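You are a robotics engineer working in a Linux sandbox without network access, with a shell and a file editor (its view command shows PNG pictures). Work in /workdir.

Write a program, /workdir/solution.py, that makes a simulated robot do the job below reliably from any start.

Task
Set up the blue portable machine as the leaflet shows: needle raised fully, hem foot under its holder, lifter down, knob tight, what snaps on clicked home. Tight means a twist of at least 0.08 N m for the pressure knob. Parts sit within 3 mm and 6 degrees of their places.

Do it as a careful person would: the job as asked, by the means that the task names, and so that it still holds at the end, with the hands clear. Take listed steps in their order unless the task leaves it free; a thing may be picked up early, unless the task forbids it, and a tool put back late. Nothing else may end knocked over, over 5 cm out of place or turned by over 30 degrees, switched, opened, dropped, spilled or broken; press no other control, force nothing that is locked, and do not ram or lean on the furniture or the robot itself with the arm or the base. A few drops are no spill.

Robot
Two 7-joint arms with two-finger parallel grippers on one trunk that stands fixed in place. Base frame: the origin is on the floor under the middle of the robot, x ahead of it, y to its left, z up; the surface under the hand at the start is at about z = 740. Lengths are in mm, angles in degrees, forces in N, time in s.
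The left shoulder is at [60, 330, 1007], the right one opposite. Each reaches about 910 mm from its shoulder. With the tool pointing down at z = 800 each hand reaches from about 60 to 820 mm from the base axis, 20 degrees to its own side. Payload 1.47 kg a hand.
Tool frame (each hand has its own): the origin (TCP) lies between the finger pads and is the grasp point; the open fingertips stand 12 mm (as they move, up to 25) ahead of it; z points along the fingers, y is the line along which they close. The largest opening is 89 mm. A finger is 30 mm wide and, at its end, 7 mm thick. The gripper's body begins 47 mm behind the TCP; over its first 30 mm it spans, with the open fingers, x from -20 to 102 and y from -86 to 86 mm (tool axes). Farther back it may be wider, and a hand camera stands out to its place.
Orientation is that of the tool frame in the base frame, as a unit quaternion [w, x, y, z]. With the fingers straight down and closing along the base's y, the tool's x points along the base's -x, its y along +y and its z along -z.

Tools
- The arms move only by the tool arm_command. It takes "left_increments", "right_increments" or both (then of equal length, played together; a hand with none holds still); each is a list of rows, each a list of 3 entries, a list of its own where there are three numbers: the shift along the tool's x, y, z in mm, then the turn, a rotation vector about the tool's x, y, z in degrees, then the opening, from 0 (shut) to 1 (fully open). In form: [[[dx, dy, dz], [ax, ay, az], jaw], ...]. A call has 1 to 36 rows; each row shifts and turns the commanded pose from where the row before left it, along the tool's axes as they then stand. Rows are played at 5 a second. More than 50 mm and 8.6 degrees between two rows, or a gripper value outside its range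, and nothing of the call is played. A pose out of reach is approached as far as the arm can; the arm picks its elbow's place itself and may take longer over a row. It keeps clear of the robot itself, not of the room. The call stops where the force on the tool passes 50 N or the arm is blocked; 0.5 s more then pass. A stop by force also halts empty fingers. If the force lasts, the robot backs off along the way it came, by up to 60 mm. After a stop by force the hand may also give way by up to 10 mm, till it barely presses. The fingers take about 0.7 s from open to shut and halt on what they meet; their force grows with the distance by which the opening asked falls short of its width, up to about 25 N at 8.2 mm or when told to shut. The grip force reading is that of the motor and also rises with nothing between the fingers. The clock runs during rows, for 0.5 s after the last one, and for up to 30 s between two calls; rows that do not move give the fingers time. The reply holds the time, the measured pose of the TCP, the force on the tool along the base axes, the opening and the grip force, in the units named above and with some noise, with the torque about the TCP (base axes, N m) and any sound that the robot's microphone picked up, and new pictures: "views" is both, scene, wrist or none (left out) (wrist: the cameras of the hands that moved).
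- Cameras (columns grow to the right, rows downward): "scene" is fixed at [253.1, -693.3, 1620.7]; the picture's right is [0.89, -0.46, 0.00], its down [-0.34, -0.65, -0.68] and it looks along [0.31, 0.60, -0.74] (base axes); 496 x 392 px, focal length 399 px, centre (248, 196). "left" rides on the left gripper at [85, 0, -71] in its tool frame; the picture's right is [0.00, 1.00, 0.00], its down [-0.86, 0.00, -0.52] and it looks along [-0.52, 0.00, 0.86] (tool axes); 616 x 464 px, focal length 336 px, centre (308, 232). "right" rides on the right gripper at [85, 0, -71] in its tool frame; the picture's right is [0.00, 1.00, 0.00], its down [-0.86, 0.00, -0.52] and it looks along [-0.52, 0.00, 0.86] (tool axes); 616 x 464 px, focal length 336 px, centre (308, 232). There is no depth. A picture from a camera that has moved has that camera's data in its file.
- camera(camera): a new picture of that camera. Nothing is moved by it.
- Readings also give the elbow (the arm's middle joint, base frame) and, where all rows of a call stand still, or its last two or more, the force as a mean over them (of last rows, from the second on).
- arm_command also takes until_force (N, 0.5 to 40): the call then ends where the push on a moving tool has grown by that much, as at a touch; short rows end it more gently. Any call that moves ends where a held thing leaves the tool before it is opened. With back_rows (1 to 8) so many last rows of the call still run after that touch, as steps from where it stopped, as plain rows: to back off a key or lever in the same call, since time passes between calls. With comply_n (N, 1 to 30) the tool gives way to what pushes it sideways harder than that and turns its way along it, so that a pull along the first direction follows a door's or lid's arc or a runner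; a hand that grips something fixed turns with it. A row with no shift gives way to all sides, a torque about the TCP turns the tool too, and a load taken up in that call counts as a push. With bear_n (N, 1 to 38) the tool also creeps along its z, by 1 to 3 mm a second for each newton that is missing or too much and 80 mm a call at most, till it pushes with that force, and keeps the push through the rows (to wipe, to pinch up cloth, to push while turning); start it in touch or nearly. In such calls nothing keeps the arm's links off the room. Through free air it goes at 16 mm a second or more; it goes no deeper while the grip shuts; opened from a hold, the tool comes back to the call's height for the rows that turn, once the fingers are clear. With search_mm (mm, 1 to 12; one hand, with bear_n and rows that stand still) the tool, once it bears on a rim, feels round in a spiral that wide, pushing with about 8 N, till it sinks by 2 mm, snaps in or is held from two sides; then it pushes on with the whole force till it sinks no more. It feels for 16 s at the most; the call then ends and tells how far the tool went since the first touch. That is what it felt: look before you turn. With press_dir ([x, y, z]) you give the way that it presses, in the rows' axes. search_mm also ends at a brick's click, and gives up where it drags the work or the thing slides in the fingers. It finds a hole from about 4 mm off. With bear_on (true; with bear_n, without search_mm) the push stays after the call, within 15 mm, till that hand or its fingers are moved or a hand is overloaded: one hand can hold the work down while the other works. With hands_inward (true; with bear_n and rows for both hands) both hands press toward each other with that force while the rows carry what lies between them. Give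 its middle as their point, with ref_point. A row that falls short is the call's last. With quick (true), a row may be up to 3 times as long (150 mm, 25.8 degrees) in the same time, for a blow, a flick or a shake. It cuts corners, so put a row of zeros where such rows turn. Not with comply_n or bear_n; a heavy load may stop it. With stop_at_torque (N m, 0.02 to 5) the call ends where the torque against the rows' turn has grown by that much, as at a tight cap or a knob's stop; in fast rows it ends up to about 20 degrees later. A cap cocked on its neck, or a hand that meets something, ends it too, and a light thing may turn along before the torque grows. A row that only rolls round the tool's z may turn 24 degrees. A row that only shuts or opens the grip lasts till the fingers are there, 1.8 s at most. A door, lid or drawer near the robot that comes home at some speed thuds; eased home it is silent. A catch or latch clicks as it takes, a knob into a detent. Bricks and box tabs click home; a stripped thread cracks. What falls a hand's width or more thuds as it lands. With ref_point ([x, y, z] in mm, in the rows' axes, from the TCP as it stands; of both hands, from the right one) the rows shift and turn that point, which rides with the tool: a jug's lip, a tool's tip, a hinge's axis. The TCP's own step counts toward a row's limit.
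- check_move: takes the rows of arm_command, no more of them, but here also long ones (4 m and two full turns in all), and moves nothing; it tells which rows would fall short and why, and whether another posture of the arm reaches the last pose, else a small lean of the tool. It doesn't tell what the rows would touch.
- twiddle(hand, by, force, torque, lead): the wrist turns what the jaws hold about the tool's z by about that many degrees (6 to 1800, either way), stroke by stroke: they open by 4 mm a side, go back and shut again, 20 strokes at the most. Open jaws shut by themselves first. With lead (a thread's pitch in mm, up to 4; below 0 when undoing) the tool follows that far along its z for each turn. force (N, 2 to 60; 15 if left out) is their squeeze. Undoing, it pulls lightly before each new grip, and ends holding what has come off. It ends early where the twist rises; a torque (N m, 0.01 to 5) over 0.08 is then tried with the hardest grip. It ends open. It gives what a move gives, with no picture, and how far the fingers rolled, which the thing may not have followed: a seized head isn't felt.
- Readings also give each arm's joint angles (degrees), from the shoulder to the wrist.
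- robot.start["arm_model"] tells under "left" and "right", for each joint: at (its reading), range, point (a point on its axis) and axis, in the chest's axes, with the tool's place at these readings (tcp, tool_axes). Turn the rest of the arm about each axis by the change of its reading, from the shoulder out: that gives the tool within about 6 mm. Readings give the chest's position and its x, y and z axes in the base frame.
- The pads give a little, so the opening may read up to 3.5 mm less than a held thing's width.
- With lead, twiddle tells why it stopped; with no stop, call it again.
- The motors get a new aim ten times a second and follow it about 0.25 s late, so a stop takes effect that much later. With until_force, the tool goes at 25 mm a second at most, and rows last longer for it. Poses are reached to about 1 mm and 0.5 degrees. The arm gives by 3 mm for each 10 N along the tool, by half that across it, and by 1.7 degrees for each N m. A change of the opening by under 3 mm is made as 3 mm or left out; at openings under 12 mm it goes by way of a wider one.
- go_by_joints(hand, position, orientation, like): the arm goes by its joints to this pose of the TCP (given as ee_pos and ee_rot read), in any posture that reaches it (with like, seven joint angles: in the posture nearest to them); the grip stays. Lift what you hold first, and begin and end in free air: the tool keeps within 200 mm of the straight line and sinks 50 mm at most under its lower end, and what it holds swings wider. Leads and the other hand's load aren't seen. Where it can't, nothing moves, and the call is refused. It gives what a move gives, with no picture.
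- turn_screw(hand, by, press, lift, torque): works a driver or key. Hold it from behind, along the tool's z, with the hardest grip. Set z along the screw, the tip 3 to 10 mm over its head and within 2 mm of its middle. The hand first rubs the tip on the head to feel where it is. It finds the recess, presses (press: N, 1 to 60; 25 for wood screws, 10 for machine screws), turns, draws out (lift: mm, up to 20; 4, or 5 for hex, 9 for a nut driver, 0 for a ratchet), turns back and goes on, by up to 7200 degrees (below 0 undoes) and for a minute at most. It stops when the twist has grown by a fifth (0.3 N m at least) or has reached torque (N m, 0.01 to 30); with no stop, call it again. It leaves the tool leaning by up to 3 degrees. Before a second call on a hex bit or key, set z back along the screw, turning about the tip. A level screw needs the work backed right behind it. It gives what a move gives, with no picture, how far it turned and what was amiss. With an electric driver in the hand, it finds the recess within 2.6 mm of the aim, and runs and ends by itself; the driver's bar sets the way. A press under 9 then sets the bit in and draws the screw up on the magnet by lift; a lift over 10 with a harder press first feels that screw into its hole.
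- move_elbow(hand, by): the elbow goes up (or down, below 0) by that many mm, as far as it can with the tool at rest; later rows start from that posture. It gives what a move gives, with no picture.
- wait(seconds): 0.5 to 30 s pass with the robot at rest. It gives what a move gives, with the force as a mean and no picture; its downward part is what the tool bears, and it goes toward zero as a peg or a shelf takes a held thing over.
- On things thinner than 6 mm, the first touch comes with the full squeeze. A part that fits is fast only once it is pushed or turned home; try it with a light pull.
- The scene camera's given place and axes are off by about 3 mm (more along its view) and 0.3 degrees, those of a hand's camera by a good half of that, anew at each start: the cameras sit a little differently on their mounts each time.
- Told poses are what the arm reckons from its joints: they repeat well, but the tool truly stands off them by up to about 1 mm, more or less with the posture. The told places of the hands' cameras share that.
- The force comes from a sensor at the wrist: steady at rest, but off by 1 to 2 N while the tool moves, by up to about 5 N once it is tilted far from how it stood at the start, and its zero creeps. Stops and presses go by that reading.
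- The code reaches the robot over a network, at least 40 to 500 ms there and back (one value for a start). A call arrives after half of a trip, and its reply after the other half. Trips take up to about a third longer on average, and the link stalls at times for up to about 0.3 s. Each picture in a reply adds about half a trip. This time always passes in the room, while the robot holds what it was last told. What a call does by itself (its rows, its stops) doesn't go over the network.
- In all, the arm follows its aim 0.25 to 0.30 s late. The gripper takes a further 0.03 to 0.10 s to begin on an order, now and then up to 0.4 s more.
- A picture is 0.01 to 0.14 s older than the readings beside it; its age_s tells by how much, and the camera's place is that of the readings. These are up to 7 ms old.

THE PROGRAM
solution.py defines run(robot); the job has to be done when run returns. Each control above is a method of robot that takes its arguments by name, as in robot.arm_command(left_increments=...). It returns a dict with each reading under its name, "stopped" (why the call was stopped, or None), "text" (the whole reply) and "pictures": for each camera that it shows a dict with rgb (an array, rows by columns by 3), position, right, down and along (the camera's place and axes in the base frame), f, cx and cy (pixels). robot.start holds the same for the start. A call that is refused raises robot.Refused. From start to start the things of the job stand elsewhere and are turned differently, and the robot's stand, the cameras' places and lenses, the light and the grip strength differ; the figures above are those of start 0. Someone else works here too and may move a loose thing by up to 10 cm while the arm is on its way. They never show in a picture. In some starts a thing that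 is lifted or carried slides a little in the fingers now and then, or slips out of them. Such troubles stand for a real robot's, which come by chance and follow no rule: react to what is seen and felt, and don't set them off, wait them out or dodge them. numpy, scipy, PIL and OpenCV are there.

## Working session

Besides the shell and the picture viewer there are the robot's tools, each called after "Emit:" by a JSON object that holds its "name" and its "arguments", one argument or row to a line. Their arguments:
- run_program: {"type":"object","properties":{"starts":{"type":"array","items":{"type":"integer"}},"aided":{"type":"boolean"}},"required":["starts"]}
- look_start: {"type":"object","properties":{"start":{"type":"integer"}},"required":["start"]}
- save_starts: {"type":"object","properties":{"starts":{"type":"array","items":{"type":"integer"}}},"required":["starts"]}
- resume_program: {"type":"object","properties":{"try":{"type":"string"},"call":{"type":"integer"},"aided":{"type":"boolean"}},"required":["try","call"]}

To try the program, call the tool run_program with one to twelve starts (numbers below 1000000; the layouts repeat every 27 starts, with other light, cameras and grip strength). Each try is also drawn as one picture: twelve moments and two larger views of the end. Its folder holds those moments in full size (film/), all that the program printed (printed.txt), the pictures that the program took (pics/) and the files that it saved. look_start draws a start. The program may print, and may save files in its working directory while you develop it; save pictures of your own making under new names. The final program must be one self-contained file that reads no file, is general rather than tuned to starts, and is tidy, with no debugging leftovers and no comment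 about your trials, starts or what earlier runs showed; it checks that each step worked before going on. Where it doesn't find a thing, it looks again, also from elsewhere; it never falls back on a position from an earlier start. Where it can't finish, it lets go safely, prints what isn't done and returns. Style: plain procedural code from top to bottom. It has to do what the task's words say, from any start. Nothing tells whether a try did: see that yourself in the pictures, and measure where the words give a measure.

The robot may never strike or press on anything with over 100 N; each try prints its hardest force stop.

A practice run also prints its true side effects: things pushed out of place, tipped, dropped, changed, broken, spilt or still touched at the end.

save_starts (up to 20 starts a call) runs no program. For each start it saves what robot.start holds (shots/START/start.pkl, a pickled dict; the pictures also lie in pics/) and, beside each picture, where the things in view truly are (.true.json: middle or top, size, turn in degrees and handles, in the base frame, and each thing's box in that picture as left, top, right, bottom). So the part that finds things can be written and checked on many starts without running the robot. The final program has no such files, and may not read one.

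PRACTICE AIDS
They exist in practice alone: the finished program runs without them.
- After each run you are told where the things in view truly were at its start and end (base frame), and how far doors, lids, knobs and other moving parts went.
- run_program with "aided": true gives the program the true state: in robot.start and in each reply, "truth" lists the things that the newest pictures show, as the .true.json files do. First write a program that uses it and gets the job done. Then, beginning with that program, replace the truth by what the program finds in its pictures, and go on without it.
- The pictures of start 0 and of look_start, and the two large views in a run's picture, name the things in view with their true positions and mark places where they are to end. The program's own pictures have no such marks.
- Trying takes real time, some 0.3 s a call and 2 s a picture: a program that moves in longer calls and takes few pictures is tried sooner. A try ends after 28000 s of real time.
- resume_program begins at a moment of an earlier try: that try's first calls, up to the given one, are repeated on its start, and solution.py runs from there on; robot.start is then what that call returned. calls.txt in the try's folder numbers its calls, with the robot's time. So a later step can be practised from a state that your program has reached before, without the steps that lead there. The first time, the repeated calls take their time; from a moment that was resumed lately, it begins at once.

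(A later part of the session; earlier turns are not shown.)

```bash
cd /workdir; cat src/m_job.py src/g_parts.py
```

```text
# ---------------------------------------------------------------- the job

TRIES = 6


def part_step(name, kind, seat, holds, entry, **more):
    """One part of the leaflet.

    seat: its place in the machine's frame; entry: how high over that it first meets the machine;
    stuck: from what height on it has not found its way in; past: how far beyond the seat the fingers may aim;
    rise, up, back: where the tool waits over the seat and looks from; push: the force that it gets while still held;
    press: the opening and the height at which fingertips can press on it."""
    step = dict(name=name, kind=kind, seat=flat(*seat), holds=holds, other_holds=[], entry=entry, stuck=3.5, past=2.5,
                rise=entry + 12, up=8, back=48, slide=0, free=seat[2] > TOP, swings=(), snaps=False, push=0, press=None,
                place=put_on, finish=see_home)
    return {**step, **more}


def part_steps():
    """The parts in the leaflet's order."""
    def holds(width, height, *leans):
        return [hold(width, height, lean, cost=25 * k) for k, lean in enumerate(leans)]

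    def on_post(side, z):
        return (*SOCKETS[side][:2], z)

    cover_holds = [hold(width, 3.8, lean, 0, RIB, yaw, (0, -15, 15, -30, 30), cost=abs(lean - 25))
                   for width, yaw in ((5.2, 0), (5.2, 180), (25.2, 90), (25.2, -90)) for lean in (10, 25, 38, 52)]
    extension_holds = {yaw: [hold(57, 26, lean, x, 0, yaw, (0, -10, 10), cost=abs(x) + abs(lean - 25))
                             for lean in (0, 25, 40, 55) for x in (0, -20, 20)] for yaw in (0, 180)}
    foot_holds = [hold(11, 1, lean, 7, 0, yaw) for yaw in (0, 180) for lean in (25, 45)]
    return [
        part_step('bobbin case', 'case', (0, 0, 38.5), holds(32.5, 7.5, 52), 6, rise=32, press=(24, 13)),
        part_step('wound bobbin', 'bobbin', (0, 0, 42.2), holds(20.8, 6.5, 52), 9.5, rise=28, stuck=7, past=-3.8, thread='red'),
        part_step('hook cover', 'cover', (0, 0, 58.5), [hold(5.2, 3.8, 52, 1, RIB)], 4, other_holds=cover_holds,
                  back=62, stuck=2.8, snaps=True, press=(0, 3)),
        part_step('bed extension', 'extension', (33, 71.5, 12), extension_holds[0], 7, other_holds=extension_holds[180],
                  rise=25, slide=17, back=70, up=35, finish=push_along),
        part_step('empty bobbin', 'bobbin', WINDER, holds(20.8, 1.2, 40, 52, 64), 17.5,
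                  stuck=6, snaps=True, push=25, press=(8, 11.5), thread=None),
        part_step('pressure knob', 'knob', STUD, holds(26, 3, 27, 38), 15, stuck=10, swings=(45, -45), finish=tighten),
        *[part_step(side + ' spool post', 'post', on_post(side, 238.5), holds(6, 14, 42, 54), 8.5,
                    stuck=5.5, snaps=True, push=24, press=(8, 13)) for side in HANDS],
        *[part_step(side + ' felt', 'felt', on_post(side, 251.5), holds(29.5, -1.5, 40, 52), 62, press=(10, 5)) for side in HANDS],
        *[part_step(colour + ' reel', 'reel', on_post(side, 256.5), holds(30, 14, 40, 52), 57, press=(10, 42), thread=colour)
          for side, colour in zip(HANDS, ('red', 'yellow'))],
        *[part_step(side + ' spool cap', 'cap', on_post(side, 298.5), holds(14, 4.5, 40, 52), 15,
                    stuck=11, snaps=True, push=18, press=(16, 4)) for side in HANDS],
        part_step('hem foot', 'foot', (47, 0, BED), [hold(11, 1, lean, 2, cost=5 * abs(lean - 69)) for lean in (69, 67)], 0,
                  other_holds=foot_holds, rise=2, back=60, up=22, place=slip_under, finish=set_straight),
    ]


def fit(step):
    """Bring a part to its seat, unless it was last seen there, and make it fast."""
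    if not S['placed'] or any(map(holding, HANDS)):
        S['placed'] = []
        step['place'](fetch(step), step)
    step['finish'](step)


def persist(action, *what):
    """Do something, trying again after trouble."""
    moved = False
    for tries_left in range(TRIES - 1, -1, -1):
        try:
            if moved:
                find_machine()
                moved = False
            return action(*what)
        except Trouble as trouble:
            for hand in HANDS:
                holding(hand)
                back_out(hand)
            if not tries_left:
                raise
            print('Trying again:', trouble)
            moved = moved or isinstance(trouble, Moved)


def run(robot):
    *steps, foot = part_steps()
    todo = [(step['name'], fit, step) for step in steps] + [('needle', raise_needle), (foot['name'], fit, foot), ('lifter', lower_lifter)]
    try:
        begin(robot)
        notice(find_machine(), PARTS, S['machine'][:3, 3], 450)
        for view in AROUND[2::-1]:
            survey(*view)
        while todo:
            persist(*todo[0][1:])
            todo.pop(0)
    except Trouble as trouble:
        print('Giving up: %s. Not done: %s.' % (trouble, ', '.join(job[0] for job in todo)))
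    for hand in HANDS:
        try:
            if holding(hand):
                set_down(hand)
            park(hand)
        except Trouble as trouble:
            print('While clearing the hands:', trouble)


# ---------------------------------------------------------------- what the parts look like
# Each part's frame lies on its underside, turned as the machine's frame when the part is in its place.
# edges: what shows from above; level: the height of the main ones; drums: (radius, from, to) of round bodies;
# patches: points on and around the part with the colours that they may have; size: half length, half width, height;
# stands: the heights over the table at which the part may stand in its tray.

COLOURS = dict(white=(0.07, -0.13, 0.65, 0.17, 0.17, 0.55), pale=(0.09, -0.15, 0.5, 0.17, 0.19, 0.6),
               grey=(0.05, -0.09, -0.25, 0.13, 0.15, 0.65), dark=(0.08, -0.14, -0.8, 0.22, 0.22, 0.9),
               dim=(0, -0.1, -1.2, 0.8, 0.8, 1.7), metal=(0.08, -0.12, 0.4, 0.25, 0.28, 1.1),
               green=(-0.6, -0.58, -0.5, 0.35, 0.3, 0.8), mint=(-0.36, -0.15, -0.3, 0.28, 0.15, 1.1),
               blue=(-0.27, 0.14, 0.0, 0.24, 0.16, 1.0), wood=(0.3, -0.41, -0.3, 0.16, 0.18, 1.0),
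               red=(1.1, -0.1, -0.5, 0.6, 0.4, 1.3), yellow=(0.3, -1.3, -0.3, 0.3, 0.65, 1.3))


def ring(r, z):
    return arc(vec(0, 0, z), r, int(12 + 2.4 * r))


def round_part(rims, drums, patches, tray, stands=(4,)):
    size = np.max(drums, 0)[[0, 0, 2]]
    patches = [(ring(r, z), colour) for r, z, colour in patches] + [(ring(size[0] + 6, 0), tray + ' wood')]
    return dict(edges=np.vstack([ring(*rim) for rim in rims]), level=rims[0][1], drums=drums, patches=patches,
                size=size, boxes=[(-r, r, -r, r, low, high) for r, low, high in drums], stands=stands, yaws=[0])


def flat_part(edges, level, patches, boxes, stands, yaws):
    return dict(edges=np.vstack(edges), level=level, drums=[], patches=patches,
                size=np.max(boxes, 0)[1::2], boxes=boxes, stands=stands, yaws=yaws)


RIB = -22.9
FOOT_OUTLINE = [(17.6, 7.9), (0, 8.2), (-5.2, 7.9), (-10.1, 6.5), (-12.5, 4.8), (-12.4, 1.4), (-17.6, 1.4), (-17.7, -2.6),
                (-11, -2.8), (-3.4, -3.6), (-1.2, -6.4), (17.6, -6.6)]
PARTS = {
    'case': round_part([(16.15, 13), (12.25, 13)], [(16.15, 0, 13)], [(14, 13, 'dark')], 'mint'),
    'bobbin': round_part([(10.3, 11.5), (2.85, 11.5)], [(10.3, 0, 11.5)], [(6.8, 11.5, 'white'), (0.6, 11.5, 'dim')], 'mint'),
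    'knob': round_part([(11, 16), (12.85, 13.8)], [(12.85, 0, 13.8), (11, 0, 16)], [(8, 16, 'metal'), (1, 16, 'metal')], 'mint'),
    'post': round_part([(7.9, 13), (2.55, 74.3)], [(7.9, 10, 13), (2.9, 0, 74)],
                       [(5.5, 13, 'pale'), (0.5, 45, 'pale grey'), (0.5, 73, 'pale')], 'grey', (7,)),
    'felt': round_part([(14.9, 5), (3.3, 5)], [(14.9, 0, 5)], [(10, 5, 'green')], 'grey', (12, 4)),
    'reel': round_part([(15, 42), (4.3, 42)], [(15, 0, 42)], [(12, 42, 'white'), (7, 42, 'white')], 'grey'),
    'cap': round_part([(15.6, 4), (6.9, 14), (3, 14)], [(15.6, 0, 4), (6.9, 0, 14)], [(12, 4, 'dark'), (5, 14, 'dark')], 'grey'),
    'foot': flat_part(
        [outline([(x, y, 1.2) for x, y in FOOT_OUTLINE], 1.2), line((19, -6.3, 2.6), (19, 7.7, 2.6), 12), rectangle(-3.2, -1.1, -3.3, 3.4, 1.2, 1)], 1.2,
        [(rectangle(2, 15, -3, 6, 2), 'metal'), (line((-5, -1, 2), (-15, -0.5, 2)), 'metal')]
        + [(line(a, b), 'mint wood') for a, b in (((-18, 13, 0), (22, 13, 0)), ((-18, -11, 0), (22, -11, 0)), ((24, -8, 2), (24, 10, 2)))],
        [(-18, 19, -6.6, 8, 0, 5)], (16, 4), range(0, 360, 8)),
    'cover': flat_part(
        [rectangle(-24.3, 24.3, -36.5, 36.5, z) for z in (3, 0)] + [rectangle(-12.6, 12.6, RIB - 2.6, RIB + 2.6, 12, 2)], 3,
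        [(rectangle(-19, 19, -12, 31, 3), 'grey'), (rectangle(-20, 20, -33, -14, 3), 'grey')]
        + [(side, 'mint wood') for side in np.array_split(rectangle(-30, 30, -42, 42, 2), 4)],
        [(-24.3, 24.3, -36.5, 36.5, 0, 3), (-12.6, 12.6, RIB - 2.6, RIB + 2.6, 3, 12)], (0,), range(0, 180, 6)),
    'extension': flat_part(
        [line((-64.4, -28.3, 49.3), (64.4, -28.3, 49.3), 36), line((-45.4, 28.3, 49.3), (45.4, 28.3, 49.3), 26)]
        + [line((x, -28.3, 49.3), (x, 9.3, 49.3), 12) for x in (-64.4, 64.4)]
        + [arc(vec(x, 9.3, 49.3), 19, 9, a, a + 90) for x, a in ((45.4, 0), (-45.4, 90))], 49.3,
        [(rectangle(-55, 55, -20, 18, 50, 8), 'white'), (rectangle(-30, 30, -5, 5, 50, 8), 'white'),
         (rectangle(-80, 80, -44, 44, 25, 8), 'mint wood')],
        [(-65, 65, -28.5, 28.5, 0, 50)], (0,), range(0, 180, 4)),
}
PARTS['post']['held'] = dict(edges=np.vstack([ring(2.55, 74.3), arc(13 * Z, 7.9, 140), arc(13 * Z, 2.5, 20)]), drums=[(2.2, 13, 74)])
ROUND = [kind for kind in PARTS if PARTS[kind]['drums']]
```

```bash
cd /workdir; cat src/a_base.py src/c_edges.py src/e_world.py src/f_camera.py
```

```text
import heapq

import cv2
import numpy as np
from scipy.spatial.transform import Rotation

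X, Y, Z = np.eye(3)
HANDS = ('left', 'right')
TABLE = 740.0
S = {}


class Trouble(Exception):
    """A step did not work out; the text says what was seen or felt."""


class Moved(Trouble):
    """The machine may have been shifted and has to be found anew."""


# ---------------------------------------------------------------- poses

def vec(*v):
    return np.array(v, float)


def unit(v):
    return np.asarray(v, float) / np.linalg.norm(v)


def turn(axis, deg):
    return Rotation.from_rotvec(unit(axis) * np.radians(deg)).as_matrix()


def pose(p=(0, 0, 0), R=np.eye(3)):
    T = np.eye(4)
    T[:3, :3], T[:3, 3] = R, p
    return T


def flat(x, y, z, yaw=0.0):
    return pose((x, y, z), turn(Z, yaw))


def inv(T):
    return pose(-T[:3, :3].T @ T[:3, 3], T[:3, :3].T)


def at(T, p):
    return np.asarray(p, float) @ T[:3, :3].T + T[:3, 3]


def shifted(T, d):
    return pose(T[:3, 3] + d, T[:3, :3])


def swung(T, point, axis, deg):
    R = turn(axis, deg)
    return pose(point - R @ point, R) @ T


def rotvec(R):
    return np.degrees(Rotation.from_matrix(R).as_rotvec())


def nudge(x):
    """A pose from a shift (mm) and a rotation vector (degrees)."""
    return pose(x[:3], Rotation.from_rotvec(np.radians(x[3:6])).as_matrix())


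def yaw_of(T):
    return np.degrees(np.arctan2(T[1, 0], T[0, 0]))


def wrap(deg):
    return (deg + 180) % 360 - 180


def aim(heading, lean, roll=180):
    """Tool axes: fingers leaning from straight down toward the heading; roll 180 has the camera on top."""
    return turn(Z, heading) @ turn(Y, -lean) @ np.diag([-1.0, 1.0, -1.0]) @ turn(Z, roll)


# ---------------------------------------------------------------- edge models in pictures

def project(pic, points):
    c = (np.asarray(points, float) - pic['T'][:3, 3]) @ pic['T'][:3, :3]
    return c[..., :2] / np.maximum(c[..., 2:], 1) * pic['f'] + pic['centre']


def on_level(pic, uv, z):
    """Where the rays through these pixels meet the level z."""
    uv = (np.asarray(uv, float) - pic['centre']) / pic['f']
    d = np.concatenate([uv, np.ones(uv.shape[:-1] + (1,))], -1) @ pic['T'][:3, :3].T
    return pic['T'][:3, 3] + d * ((z - pic['T'][2, 3]) / np.minimum(d[..., 2:], -1e-3))


def sample(image, uv, how=cv2.INTER_LINEAR):
    uv = np.asarray(uv, np.float32)
    n = uv.size // 2
    grid = np.resize(uv.reshape(-1, 2), (-(-n // 512) * 512, 2)).reshape(-1, 512, 2)
    out = cv2.remap(image, grid, None, how, borderMode=cv2.BORDER_REPLICATE)
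    return out.reshape((-1,) + image.shape[2:])[:n].reshape(uv.shape[:-1] + image.shape[2:])


def shows(pic, points):
    """Which points lie in the picture and are not masked."""
    uv = project(pic, points)
    inside = np.all((uv > 3) & (uv < np.array(pic['rgb'].shape[1::-1]) - 4), -1)
    return inside & (sample(pic['hidden'], uv, cv2.INTER_NEAREST) == 0)


def arc(centre, r, n=36, start=0, end=360, u=X, v=Y):
    """Edge points on a circle; each row holds a point and the edge's direction there."""
    a = np.radians(start + (np.arange(n) + 0.5) * (end - start) / n)[:, None]
    return np.hstack([centre + r * (np.cos(a) * u + np.sin(a) * v), np.cos(a) * v - np.sin(a) * u])


def line(a, b, n=10):
    a, b = np.array(a, float), np.array(b, float)
    return np.hstack([a + (b - a) * (np.arange(n)[:, None] + 1) / (n + 1), np.tile(unit(b - a), (n, 1))])


def outline(corners, gap=3.0):
    ends = zip(corners, list(corners[1:]) + [corners[0]])
    return np.vstack([line(a, b, max(1, int(np.linalg.norm(np.subtract(a, b)) / gap))) for a, b in ends])


def rectangle(x0, x1, y0, y1, z, gap=3.0):
    return outline([(x0, y0, z), (x1, y0, z), (x1, y1, z), (x0, y1, z)], gap)


def placed(T, model):
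    return np.hstack([at(T, model[:, :3]), model[:, 3:] @ T[:3, :3].T])


def across(pic, model):
    """Pixels of a model's points, and the picture's directions along and across the edge."""
    uv = project(pic, model[..., :3])
    along = project(pic, model[..., :3] + 0.1 * model[..., 3:]) - uv
    along /= np.linalg.norm(along, axis=-1, keepdims=True) + 1e-9
    return uv, along, along[..., ::-1] * (-1, 1)


def nearest_edges(pic, model, reach):
    """For each model point the best edge within reach (pixels): its place, normal and strength."""
    uv, along, normal = across(pic, model)
    s = np.arange(-reach - 1, reach + 1.01, 0.25)
    grid = uv[:, None] + normal[:, None] * s[:, None]
    profile = sum(sample(pic['soft'], grid + k * along[:, None], cv2.INTER_CUBIC) for k in (-1, 0, 1)) / 3
    step = np.linalg.norm(profile[:, 4:] - profile[:, :-4], axis=2)
    s = s[2:-2]
    peak = (step[:, 1:-1] >= step[:, :-2]) & (step[:, 1:-1] >= step[:, 2:])
    score = peak * np.sqrt(step[:, 1:-1]) * np.exp(-0.5 * (s[1:-1] / reach) ** 2)
    rows, i = np.arange(len(uv)), score.argmax(1) + 1
    a, b, c = step[rows, i - 1], step[rows, i], step[rows, i + 1]
    offset = s[i] + np.clip(0.125 * (a - c) / np.minimum(a - 2 * b + c, -1e-6), -0.25, 0.25)
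    shade = np.linalg.norm(profile[rows, i + 2], axis=1)
    return uv + normal * offset[:, None], normal, (score.max(1) > 0) * b / np.sqrt(shade + 30)


def fit_edges(pics, models, spread, reaches=(4, 2.5, 1.5), start=None):
    """Fit parameters, each expected within its spread of zero, so that models(x) lie on the pictures' edges.

    Gives the parameters and the share of the visible model points that found their edge."""
    spread = np.array(spread, float)
    x = np.zeros(len(spread)) if start is None else np.array(start, float)
    for reach in reaches:
        found, visible = [], 0
        for pic, model in zip(pics, models(x)):
            uv, normal, strength = nearest_edges(pic, model, reach)
            seen = shows(pic, model[:, :3])
            found.append((uv, normal, seen & (strength > 0.35)))
            visible += seen.sum()

        def misses(x):
            return np.concatenate([np.sum((project(pic, model[ok, :3]) - uv[ok]) * normal[ok], 1)
                                   for pic, model, (uv, normal, ok) in zip(pics, models(x), found)])

        for _ in range(3):
            miss = misses(x)
            J = np.array([(misses(x + d * 0.01) - miss) / 0.01 for d in np.eye(len(x))]).T
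            weight = 1 / (1 + (miss / max(0.4, reach / 4)) ** 2)
            x = x - np.linalg.solve(J.T * weight @ J + np.diag(spread ** -2.0), J.T @ (weight * miss) + x / spread ** 2)
    return x, np.sum(np.abs(misses(x)) < 0.8) / max(visible, 12)



# ---------------------------------------------------------------- the machine and the room
# The machine's frame has its origin on the table under the middle of the bobbin pit, x to the back, y to the left.

BED, TOP = 62.0, 237.0
STUD, WINDER = vec(56.4, 3.5, 238.8), vec(50.5, -221, 238.5)
SOCKETS = {'left': vec(56.6, -118.5, 247), 'right': vec(56.6, -172.7, 247)}
WHEEL, LIFTER = vec(55, -285, 186), vec(64, -64, 150)
BODY = [(19, 92.5, -40, 39, 120, TOP), (19, 92.5, -256, 39, 163, TOP), (8, 92.5, -262, -173, 0, 163), (24, 86, -290, -256, 155, 217),
        (-33, 97, -262, 43, 0, BED), (-37, 101, -270, 102, 0, 12), (-17, 64, -76, -52, 145, 155), (42, 64, -8, 12, 70, 120)]
LEAFLET = pose((182, 0, 0), turn(Y, 35)), (0, 150, 118, 560, 0, 310)

TOP_LINES = np.vstack([line((x, -225, TOP), (x, 15, TOP), 40) for x in (18.8, 92.3)])
STUD_EDGES = arc(STUD, 8.8, 30)
WINDER_EDGES = arc(WINDER, 8.15, 28)
SOCKET_EDGES = {side: np.vstack([arc(p, 9, 30), arc(p, 3, 14)]) for side, p in SOCKETS.items()}
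RECESS_EDGES = rectangle(-24.6, 24.6, -36.8, 36.8, BED, 2.5)
RING_EDGES = np.vstack([arc(vec(0, 0, 44.3), r, 44) for r in (20.7, 16.8)])
PLATE_EDGES = np.vstack([rectangle(26.4, 76, -32, 32, BED), rectangle(43.2, 45.2, -3.5, 3.5, BED, 1.2)]
                        + [rectangle(33.8, 61.2, s * 4.7, s * 7.05, BED, 2) for s in (1, -1)])
RAIL_EDGES = np.vstack([line((x, 48, z), (x, 93, z), 16) for x, z in ((54.4, 11.8), (54.4, 15.5), (56.2, 18), (71.8, 18))]
                       + [line((57, 93.9, 18), (71, 93.9, 18), 6), line((-15, 101.4, 11.8), (85, 101.4, 11.8), 30)])
MARKS = np.vstack([TOP_LINES, STUD_EDGES, WINDER_EDGES, *SOCKET_EDGES.values(), RECESS_EDGES, RING_EDGES, PLATE_EDGES, RAIL_EDGES])


def obstacles(but=None):
    """The room as blocks; the table and the trays come first."""
    M = S['machine']
    if M is None:
        return [block(np.eye(4), 250, 1500, -1500, 1500, 0, 1020), block(np.eye(4), -500, 1500, 560, 900, 0, 2000)]
    blocks = [block(M, -900, 800, -900, 900, -200, 0)] + [block(pose(p), -70, 70, -70, 70, 0, 10) for p in S['trays']]
    room = [(-900, 800, 555, 900, 0, 1500), (400, 800, -900, 900, 0, 1500)]
    studs = [(x - 9, x + 9, y - 9, y + 9, TOP, z) for (x, y, _), z in zip([STUD, WINDER, *SOCKETS.values()], (254, 256, 247, 247))]
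    blocks += [block(M, *b) for b in room + BODY + studs] + [block(M @ LEAFLET[0], *LEAFLET[1])]
    things = [(t['kind'], t['T']) for t in S['things'] if t is not but] + [(kind, M @ T) for kind, T in S['fitted'] + S['placed']]
    for kind, T in things:
        blocks += [block(T, *box) for box in PARTS[kind]['boxes']]
    return blocks

# ---------------------------------------------------------------- the hand cameras

MOUNT = pose((85, 0, -70.8), np.array([[0, 1, 0], [-0.856, 0, -0.517], [-0.517, 0, 0.856]]).T)
OPEN_FINGERS = np.vstack([line(np.multiply(a, (1, s, 1)), np.multiply(b, (1, s, 1)), n) for s in (1, -1) for a, b, n in (
    ((-11.2, 44.35, 10.95), (11.2, 44.35, 10.95), 14), ((-14.15, 44.35, 7), (-14.15, 44.35, -22), 20),
    ((14.72, 52.28, 8.8), (14.72, 52.28, -1.2), 8), ((14.12, 46.85, 12.16), (14.12, 51.78, 12.16), 8),
    ((14.72, 53.2, -8), (14.72, 53.2, -23), 10))])


def veil(pic, corners):
    """Mark the outline of these points as hiding what lies behind."""
    hull = cv2.convexHull(np.clip(project(pic, corners), -9999, 9999).round().astype(np.int32))
    cv2.fillConvexPoly(pic['hidden'], hull, 1)
    cv2.polylines(pic['hidden'], [hull], True, 1, 5)


def corners_of(x0, x1, y0, y1, z0, z1):
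    return np.array([(x, y, z) for x in (x0, x1) for y in (y0, y1) for z in (z0, z1)], float)


def colour_cast(pic):
    """How far the camera's tones are off, judged by the wooden table."""
    tones = pic['tone'][::4, ::4].reshape(-1, 3)
    wood = (np.abs(tones[:, 0] - 0.3) < 0.22) & (np.abs(tones[:, 1] + 0.45) < 0.25)
    return np.median(tones[wood], 0) - vec(0.27, -0.37, 0) if wood.mean() > 0.05 else np.zeros(3)


def develop(raw, mount, cast, width):
    """A picture with its camera's true pose, the tool's pose, its tones and a mask of the fingers."""
    axes = Rotation.from_matrix(np.array([raw['right'], raw['down'], raw['along']]).T).as_matrix()
    told = pose(raw['position'], axes)
    rgb = np.ascontiguousarray(raw['rgb'][..., :3], np.uint8)
    pic = dict(rgb=rgb, soft=cv2.GaussianBlur(rgb.astype(np.float32), (0, 0), 0.7), f=raw['f'],
               centre=vec(raw['cx'], raw['cy']) - 0.5, T=told @ nudge(mount), tool=told @ inv(MOUNT),
               hidden=np.zeros(rgb.shape[:2], np.uint8))
    r, g, b = np.moveaxis(pic['soft'] + 4, -1, 0)
    pic['tone'] = (np.log(np.dstack([r / g, b / g, (r + g + b) / 335])) - cast).astype(np.float32)
    w, tip = width / 2, tip_depth(width)
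    for side in (1, -1):
        for y0, y1, z0, z1 in ((w, w + 8, tip - 40, tip), (w + 2, w + 11, tip - 40, tip - 14), (w - 2, w + 60, tip - 62, tip - 38)):
            veil(pic, at(pic['tool'], corners_of(-15.5, 15.5, side * y0, side * y1, z0, z1)))
    return pic


def look(hand):
    play(hand, [np.zeros(6)])
    return develop(S['robot'].camera(camera=hand)['pictures'][hand], S[hand]['mount'], S[hand]['cast'], S[hand]['width'])


def edge_support(pic, models, blur=1.0):
    """For each of many placed models, how much of it lies on edges of the picture (0 to 1)."""
    image = np.log(cv2.GaussianBlur(pic['soft'], (0, 0), blur) + 20)
    uv, along, normal = across(pic, models)
    cross = np.linalg.norm(sample(image, uv + blur * normal) - sample(image, uv - blur * normal), axis=-1)
    length = np.linalg.norm(sample(image, uv + blur * along) - sample(image, uv - blur * along), axis=-1)
    return np.mean(np.tanh(np.maximum(cross - length, 0) / 0.2) * shows(pic, models[..., :3]), -1)


def mount_error(pic):
    """How the camera truly sits on the hand, from the outline of the open fingers; None if they are not clear."""
    pic = dict(pic, T=MOUNT, hidden=0 * pic['hidden'])

    def fingers(x):
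        return placed(MOUNT @ inv(MOUNT @ nudge(x)), OPEN_FINGERS)

    grid = [vec(a, b, c, 0, 0, 0) for a in range(-4, 5) for b in range(-4, 5) for c in range(-6, 7, 2)]
    first = grid[np.argmax(edge_support(pic, np.array([fingers(x) for x in grid]), 1.5))]
    x, share = fit_edges([pic], lambda x: [fingers(x)], [2, 2, 3, 0.17, 0.17, 0.17], start=first)
    return x if share > 0.85 else None
```

```bash
cd /workdir; cat src/i_look.py src/l_controls.py; cat dev.py; cat tmp/th.py
```

```text
# ---------------------------------------------------------------- looking around

AROUND = [(-40, 270, 340), (0, -390, 340), (-190, -20, 340), (200, 0, 470), (200, -260, 470),
          (-210, 270, 340), (-210, -320, 340), (60, 400, 340), (130, -480, 340), (-120, -560, 340)]


def bearing(hand, point):
    return np.degrees(np.arctan2(*(point - SHOULDER[hand])[1::-1]))


def ahead(T):
    """The level direction in which a leaning tool points."""
    return unit((T[:3, 0] + T[:3, 2]) * (1, 1, 0))


def view_pose(target, distance, R):
    """The tool's pose, with these axes, at which its camera looks at the target from that distance."""
    camera = pose(R=R) @ MOUNT
    return pose(target - camera[:3, 2] * distance - camera[:3, 3], R)


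def look_at(target, distance, leans=(31, 40), hands=HANDS):
    options = [dict(hand=hand, way=[view_pose(target, distance + more, aim(heading, lean))], width=WIDEST,
                    cost=0.5 * abs(heading) + more + 3 * abs(lean - leans[0]) + 0.1 * np.linalg.norm(target - SHOULDER[hand]))
               for hand in hands for lean in leans for heading in range(-75, 76, 15) for more in (0, 70)]
    return look(begin_at(options, 'a place to look from')['hand'])


def calibrate(hand):
    for shift in (0 * X, -50 * X, 60 * Z, 80 * X):
        go(hand, shifted(here(hand), shift))
        pic = look(hand)
        mount = mount_error(pic)
        if mount is not None:
            S[hand].update(mount=mount, cast=colour_cast(pic))
            return
    raise Trouble('the %s camera does not show its own fingers clearly' % hand)


def begin(robot):
    S.update(robot=robot, clicks=0, machine=None, things=[], trays=[], fitted=[], placed=[])
    for hand in HANDS:
        S[hand] = dict(jaw=WIDEST, held=None, way=None, mount=np.zeros(6), cast=np.zeros(3))
    note(robot.start)
    for hand in HANDS:
        S[hand]['rest'] = S[hand]['joints']
    for hand in HANDS:
        rest = pose((440, 0.95 * SHOULDER[hand][1], 1130), aim(0, 31))
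        S[hand]['rest'] = best_posture(hand, [rest], obstacles())[0]
        park(hand)
        calibrate(hand)
        park(hand)


def find_machine():
    """Look down on the table till the machine's top shows whole; gives that picture."""
    for y in (30, 250, -250):
        target = vec(590, y, TABLE)
        for distance in (500, 540, 470):
            pic = look_at(target, distance)
            middle, M = machine_in(pic)
            if M is not None:
                S['machine'] = M
                return pic
            if middle is None:
                break
            target = vec(middle[0] - 30, middle[1], TABLE)
    raise Trouble('the blue machine is not to be seen')


def survey(x, y, distance):
    """Look for loose things around a point of the machine's frame."""
    target = at(S['machine'], (x, y, 0))
    try:
        notice(look_at(target, distance, (40, 31, 48) if x > 150 else (31, 40)), PARTS, target, 230)
    except Trouble as trouble:
        print('A view is left out:', trouble)


def thread_of(thing):
    return max(('red', 'yellow'), key=thing.get) if max(thing['red'], thing['yellow']) > 0.15 else None


def seek(step):
    """The known things that may be the step's part; looks around the machine, and at thread from the side, till there is one."""
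    views = AROUND + [(x + 40, y + 50, distance - 60) for x, y, distance in AROUND]
    while True:
        things = [thing for thing in S['things'] if thing['kind'] == step['kind']]
        fitting = [thing for thing in things if thread_of(thing) == step.get('thread', thread_of(thing))]
        unsure = [thing for thing in things if not (thread_of(thing) or thing['checked'])]
        if any(thing['score'] > SURE or len(views) <= len(AROUND) for thing in fitting):
            return fitting
        if unsure:
            unsure[0]['checked'] = True
            notice(look_at(unsure[0]['T'][:3, 3], 200, (62, 0)), [], unsure[0]['T'][:3, 3], 130)
        elif views:
            survey(*views.pop(0))
        else:
            raise Trouble('the %s is not to be seen' % step['name'])


def find_marks(pic, centre):
    """Correct the machine's pose by what the picture shows of it around a point of its frame."""
    M = flat(*S['machine'][:2, 3], TABLE, yaw_of(S['machine']))
    eye, marks = at(inv(M), pic['T'][:3, 3]), MARKS
    for kind, T in S['fitted']:
        if kind == 'cover':
            marks = marks[np.any(np.abs(marks[:, :2]) > (25, 37), 1) | (marks[:, 2] > TOP - 1)]
        marks = marks[in_sight(at(inv(T), marks[:, :3]), at(inv(T), eye), PARTS[kind])]
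        marks = np.vstack([marks, placed(T, edges_seen(PARTS[kind], M @ T, pic))])
    marks = marks[np.all(np.abs(marks[:, :3] - centre) < (75, 75, 90), 1)]
    if centre[2] < TOP - 20:
        pic = masked(pic, M, BODY[:1])
        marks = marks[(marks[:, 2] > 25) | (centre[1] > 45)]

    def model(x):
        return placed(M @ pose(centre) @ flat(*x) @ pose(-centre), marks)

    grid = [vec(x, y, 0, 0) for x in np.arange(-6, 6.1, 0.75) for y in np.arange(-6, 6.1, 0.75)]
    support = edge_support(pic, np.array([model(x) for x in grid])) - 0.006 * np.linalg.norm(grid, axis=1)
    x, share = fit_edges([pic], lambda x: [model(x)], (3, 3, 0.6, 0.4), (3, 2, 1.5), grid[np.argmax(support)])
    if share < 0.4:
        raise Moved('the machine does not show where it stood')
    S['machine'] = M @ pose(centre) @ flat(*x) @ pose(-centre)
    return x, share


# ---------------------------------------------------------------- the wheel and the lifter

def mark_angle(pic):
    """The angle of the wheel's red mark, from the back over the top, in degrees."""
    angles = np.arange(0, 360.0, 1.0)
    rays = np.c_[np.cos(np.radians(angles)), 0 * angles, np.sin(np.radians(angles))]
    points = at(S['machine'], WHEEL + rays[:, None] * np.arange(13, 25, 1.0)[:, None])
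    redness = np.mean(np.clip(sample(pic['tone'], project(pic, points))[..., 0] - 0.3, 0, 0.6) * shows(pic, points), 1)
    if redness.max() < 0.1:
        raise Trouble('the red mark of the wheel does not show')
    offsets = wrap(angles - angles[redness.argmax()])
    return angles[redness.argmax()] + np.average(offsets, weights=redness * (np.abs(offsets) < 15))


def wheel_pose(lean, back=0):
    """The tool's pose with its fingers around the wheel and its camera before the wheel's face."""
    R = S['machine'][:3, :3] @ aim(0, lean, -90)
    return pose(at(S['machine'], WHEEL) - R[:, 2] * (13 + back), R)


def raise_needle():
    """Turn the wheel stroke by stroke, its top toward the front, till its red mark is on top."""
    hand, stroke = 'right', 35
    options = [dict(hand=hand, way=[wheel_pose(lean, 55), wheel_pose(lean), wheel_pose(lean + stroke)], width=WIDEST, cost=0, lean=lean)
               for lean in range(-10, 66, 5)]
    first = lean = begin_at(options, 'the wheel', False)['lean']
    jaws(hand, WIDEST)
    find_marks(look(hand), WINDER)
    go(hand, wheel_pose(lean), step=10, rest=1)

    def roll_to(end):
        go(hand, *[wheel_pose(a) for a in np.linspace(lean, end, int(abs(end - lean) / 5) + 2)[1:]], rest=1)
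        return end

    for _ in range(10):
        todo = (90 - mark_angle(look(hand)) + 90) % 360 - 90
        if abs(todo) < 3:
            break
        if not first - 8 < lean + todo < first + stroke + 4:
            lean = roll_to(first if todo > 0 else first + stroke)
        if not 50 < jaws(hand, 0) < 62:
            jaws(hand, WIDEST)
            break
        lean = roll_to(np.clip(lean + todo, first - 8, first + stroke + 4))
        jaws(hand, WIDEST)
    go(hand, wheel_pose(lean, 55), step=10)
    if abs(todo) >= 3:
        raise Trouble('the red mark of the wheel does not come to the top')


def paddle_at(angle):
    """The pose, in the room, of the lifter when it is turned down by this angle."""
    return S['machine'] @ pose(LIFTER, turn(Y, -angle))


def lifter_angle(pic):
    points = np.array([(x, y, 3.5) for x in np.arange(-78, -57, 3) for y in np.arange(-8, 9, 4)])
    angles = np.arange(-10, 71, 2)
    red = np.array([coloured(pic, at(paddle_at(a), points), 'red') for a in angles])
    if red.max() < 0.4:
        raise Trouble('the lifter does not show')
    return angles[red > red.max() - 0.1].mean()


def lower_lifter():
    """Press the lifter's paddle down along its arc with the shut fingers."""
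    options = []
    for hand in HANDS:
        for lean in (84, 88, 92):
            way = [corner_at(at(paddle_at(a), (-60, 0, 3)), S['machine'][:3, :3] @ aim(0, lean), 0) for a in (-8, 20, 48)]
            options.append(dict(hand=hand, way=[shifted(way[0], -70 * ahead(way[0]))] + way, width=0, cost=abs(lean - 88)))
    plan = begin_at(options, 'the lifter', False)
    hand, R = plan['hand'], plan['way'][0][:3, :3]
    jaws(hand, 0)
    go(hand, plan['way'][1], step=10)
    for angle in range(0, 49, 8):
        T = corner_at(at(paddle_at(angle), (-60, 0, 3)), R, 0)
        if feel(hand, T, 15):
            break
    blocked = angle < 48 or np.linalg.norm(here(hand)[:3, 3] - T[:3, 3]) > 5
    go(hand, shifted(here(hand), 4 * Z - 6 * ahead(here(hand))), shifted(here(hand), 10 * Z - 40 * ahead(here(hand))), plan['way'][0], step=10)
    jaws(hand, WIDEST)
    if blocked or lifter_angle(look(hand)) < 35:
        raise Trouble('the lifter does not go all the way down')

# ---- development only
import time, pickle, traceback, base64
np.set_printoptions(precision=1, suppress=True, linewidth=200)
KEYS = {(359, 157, 1155): 0, (352, 172, 1133): 1, (380, 92, 1154): 2, (392, 246, 1094): 3, (366, 140, 1112): 4, (383, 87, 1076): 5, (373, 118, 1132): 6, (415, 205, 1081): 7, (337, 201, 1166): 8, (340, 195, 1162): 9, (363, 147, 1155): 10, (372, 122, 1126): 11, (361, 152, 1139): 12, (332, 208, 1182): 13, (362, 147, 1136): 14, (444, 336, 1121): 15, (362, 150, 1138): 16, (346, 184, 1172): 17, (370, 128, 1103): 18, (349, 176, 1119): 19}
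DEV = dict(n=-1, pic=-1, h='left', log=open('log.txt', 'w'), clock=0, fit=None)
_print = print
def log(*a):
    _print(*a, file=DEV['log'], flush=True)
def print(*a):
    _print(*a); log('!!', *a)
def start_id(robot):
    p = np.array(robot.start['left_ee_pos'])
    return next((n for k, n in KEYS.items() if np.abs(p - k).max() < 2), None)
_note = note
def note(reply):
    r = _note(reply)
    DEV['n'] += 1; DEV['clock'] = reply['clock']
    extra = [l for l in reply['text'].split('\n') if not l.startswith(('left_', 'right_', 'left joints', 'right joints', 'clock', 'chest', 'It is shown', 'truth', 'stops so far'))]
    h = DEV['h']
    if DEV['n']:
        log('  #%d t%.0f %s' % (DEV['n'], reply['clock'], h[0]), S[h]['T'][:3, 3], 'F', S[h]['force'], 'tz %.2f' % (S[h]['torque'] @ S[h]['T'][:3, 2]), 'w', S[h]['width'], DEV.pop('what', ''), ' | '.join(extra).replace('; the commanded pose is now the measured one', '')[:300])
    return r
_play = play
def play(hand, rows, **o):
    DEV['h'] = hand; DEV['what'] = ' '.join('%s=%s' % (k, v) for k, v in o.items() if k != 'press_dir')
    return _play(hand, rows, **o)
_travel = travel
def travel(hand, goal):
    DEV['h'] = hand; DEV['what'] = 'travel'
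    if type(S['robot']).__name__ != 'Spy':
        rb = S['robot']; g = rb.go_by_joints
        class Spy:
            spied = True
            def __getattr__(self, k): return getattr(rb, k)
            def go_by_joints(self, **k):
                q0 = S[k['hand']]['joints']
                try: r = g(**k)
                except rb.Refused as e:
                    log('   refused', q0.round().tolist(), np.round(k['like']).tolist(), str(e)[:300]); raise
                q = np.array(r[k['hand'] + '_joint angles'])
                if np.abs(q - k['like']).max() > 6: log('   OTHER POSTURE', q0.round().tolist(), np.round(k['like']).tolist(), q.round().tolist())
                return r
        S['robot'] = Spy()
    r = _travel(hand, goal)
    if not r: log('travel refused')
    return r
_look = look
def look(h):
    p = _look(h); DEV['n'] += 1; DEV['pic'] += 1; p['n'] = DEV['pic']
    log('  #%d P%d picture %s w %.1f' % (DEV['n'], p['n'], h, S[h]['width']))
    return p
_fit_edges = fit_edges
def fit_edges(pics, models, *a, **k):
    x, share = _fit_edges(pics, models, *a, **k)
    DEV['fit'] = pics, models(x), share
    DEV['fits'] = DEV.get('fits', [])[-20:] + [DEV['fit']]
    return x, share
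def overlay(tag):
    pics, models, share = DEV['fit']
    pic = pics[-1]; uv = project(pic, models[-1][:, :3]); ok = shows(pic, models[-1][:, :3])
    if not ok.any(): ok[:] = True
    r = np.clip(np.ptp(uv[ok], axis=0).max() / 2 + 15, 50, 260); s = 200 / r; o = (uv[ok].max(0) + uv[ok].min(0)) / 2 - r
    im = cv2.warpAffine(pic['rgb'][:, :, ::-1], np.array([[s, 0, -o[0] * s], [0, s, -o[1] * s]]), (400, 400), flags=cv2.INTER_CUBIC)
    im = np.clip(255 * (im / 255 * 1.1) ** 0.8, 0, 255).astype(np.uint8)
    for p, k in zip(np.clip((uv - o) * s, -999, 999), ok):
        cv2.circle(im, (int(p[0] * 8), int(p[1] * 8)), 7, (0, 255, 0) if k else (0, 0, 255), -1, cv2.LINE_AA, 3)
    cv2.putText(im, '%d %s %.2f' % (pic.get('n', -1), tag, share), (3, 14), 0, 0.5, (0, 255, 255), 1)
    cv2.imwrite('dbg_%03d_%s.jpg' % (pic.get('n', -1), tag), im)
    return share
def six(T):
    return np.r_[T[:3, 3], rotvec(T[:3, :3])]
def wrapped(f, after):
    def g(*a, **k):
        t = time.process_time()
        try: r = f(*a, **k)
        except Trouble as e:
            after(e, time.process_time() - t, *a); raise
        after(r, time.process_time() - t, *a)
        return r
    return g
def bad(r): return isinstance(r, Trouble)
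calibrate = wrapped(calibrate, lambda r, t, h: (log('mount', h, S[h]['mount'].tolist()), log('cast', h, S[h]['cast'].tolist())))
find_machine = wrapped(find_machine, lambda r, t: bad(r) or log('machine', [*map(float, S['machine'][:3, 3].round(2)), round(float(yaw_of(S['machine'])), 2)]))
notice = wrapped(notice, lambda r, t, *a: log('notice %.1fs' % t, ' '.join('%s(%d,%d,%d|%d %.2f%s)' % (v['kind'], *v['T'][:3, 3], yaw_of(v['T']), v['score'], ' ' + (thread_of(v) or '') if v['kind'] in ('bobbin', 'reel') else '') for v in r)))
locate = wrapped(locate, lambda r, t, pics, kind, T: log('locate', kind, six(r[0]), '%.2f' % r[1], overlay('loc') and ''))
find_marks = wrapped(find_marks, lambda r, t, *a: log('marks', r if bad(r) else r[0], '%.2f' % overlay('marks'), 'M', S['machine'][:3, 3], '%.2f' % yaw_of(S['machine'])))
begin_at = wrapped(begin_at, lambda r, t, o, what, *a: log('begin_at', what, '%.1fs' % t, r if bad(r) else (r['hand'], 'cost %d' % r['cost'], 'head %d lean %d' % (np.degrees(np.arctan2(*ahead(r['way'][-1])[1::-1])), np.degrees(np.arccos(np.clip(-r['way'][-1][2, 2], -1, 1)))), S[r['hand']]['joints'].round().tolist())))
_measure_held = measure_held
def measure_held(hand, pic):
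    G = S[hand]['held'] and S[hand]['held']['G']
    try: return _measure_held(hand, pic)
    finally:
        if S[hand]['held']: log('held moved', six(G @ inv(S[hand]['held']['G'])), '%.2f' % overlay('held'))
height_over = wrapped(height_over, lambda r, t, *a: log('   height %.1f' % r))
press_on = wrapped(press_on, lambda r, t, *a: log('pressed', a[2]))
twist_on = wrapped(twist_on, lambda r, t, *a: log('   twist %.3f' % r))
def best_overlay(tag):
    DEV['fit'] = max([f for f in DEV['fits'] if f[0][-1].get('n') == DEV['pic']] or DEV['fits'], key=lambda f: f[2])
    return overlay(tag)
inspect = wrapped(inspect, lambda r, t, step: log('inspect', r if bad(r) else six(r[1]), '%.2f' % best_overlay('insp')))
foot_offset = wrapped(foot_offset, lambda r, t, *a: log('foot offset', r if bad(r) else six(r)))
note_fitted = wrapped(note_fitted, lambda r, t, step, Q: log('fitted' if not bad(r) else 'NOT FITTED', step['name'], six(Q), 'clicks', S['clicks']))
mark_angle = wrapped(mark_angle, lambda r, t, pic: log('mark', r))
lifter_angle = wrapped(lifter_angle, lambda r, t, pic: log('lifter', r))
_persist = persist
def persist(action, *what):
    log('=====', action.__name__, what[0]['name'] if what else '', 'call', DEV['n'], 't %.0f' % DEV['clock'], 'cpu %.0f' % time.process_time())
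    pickle.dump({k: v for k, v in S.items() if k != 'robot'}, open('state_%04d.pkl' % DEV['n'], 'wb'))
    return _persist(action, *what)
_run = run
def run(robot):
    try: _run(robot)
    except Exception: print(traceback.format_exc())
    log('===== END t %.0f cpu %.0f' % (DEV['clock'], time.process_time()))
def only(robot, names, views=(2, 1, 0)):
    steps = {s['name']: s for s in part_steps()}
    try:
        begin(robot)
        notice(find_machine(), PARTS, S['machine'][:3, 3], 450)
        for k in views: survey(*AROUND[k])
        for name in names:
            try: persist(fit, steps[name]) if name in steps else persist(globals()[name])
            except Trouble as e:
                print('Not done:', name, e); S['placed'] = []
                if any(S[h]['held'] for h in HANDS): break
        for hand in HANDS: park(hand)
    except Exception:
        print(traceback.format_exc())
    _print('\n' * 2000)

def resume(robot, state=None, **jaw):
    S.update(robot=robot, clicks=0, machine=None, things=[], trays=[], fitted=[], placed=[])
    for hand in HANDS: S[hand] = dict(jaw=WIDEST, held=None, way=None, mount=np.zeros(6), cast=np.zeros(3))
    if state: S.update(pickle.loads(base64.b64decode(state)))
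    note(robot.start)
    for hand in HANDS: S[hand]['jaw'] = jaw.get(hand, S[hand]['width'])
exec(open('tmp/heldpics.py').read())
import time
S.update({h:{} for h in HANDS})
def six(T): return np.r_[T[:3,3],rotvec(T[:3,:3])].round(1)
def tryit(name,kind,grip,only=None,draw=()):
    ims=[]
    for r,k,lean,new,l in heldpics(name):
        if only and r not in only: continue
        p=pic(r,k); g=grip(lean,p)
        if g is None: continue
        S[p['hand']].update(width=p['width'],held=dict(kind=kind,G=g['G'],width=g['width'],grip=g))
        t=time.time(); measure_held(p['hand'],p); G=S[p['hand']]['held']['G']; d=six(g['G']@inv(G))
        if S['share']<0.75 or np.abs(d).max()>1.3 or only: print(r,k,lean,d,'%.2f %.1fs'%(S['share'],time.time()-t),l[10:])
        if r in draw:
            sh={**PARTS[kind],**PARTS[kind].get('held',{})}; P=p['tool']@inv(G)
            ims.append(show(p,[placed(P,edges_seen(sh,P,p))],r=70 if kind=='post' else 120,s=2.5 if kind=='post' else 2,text='%s %d'%(r,k)))
    return ims
```

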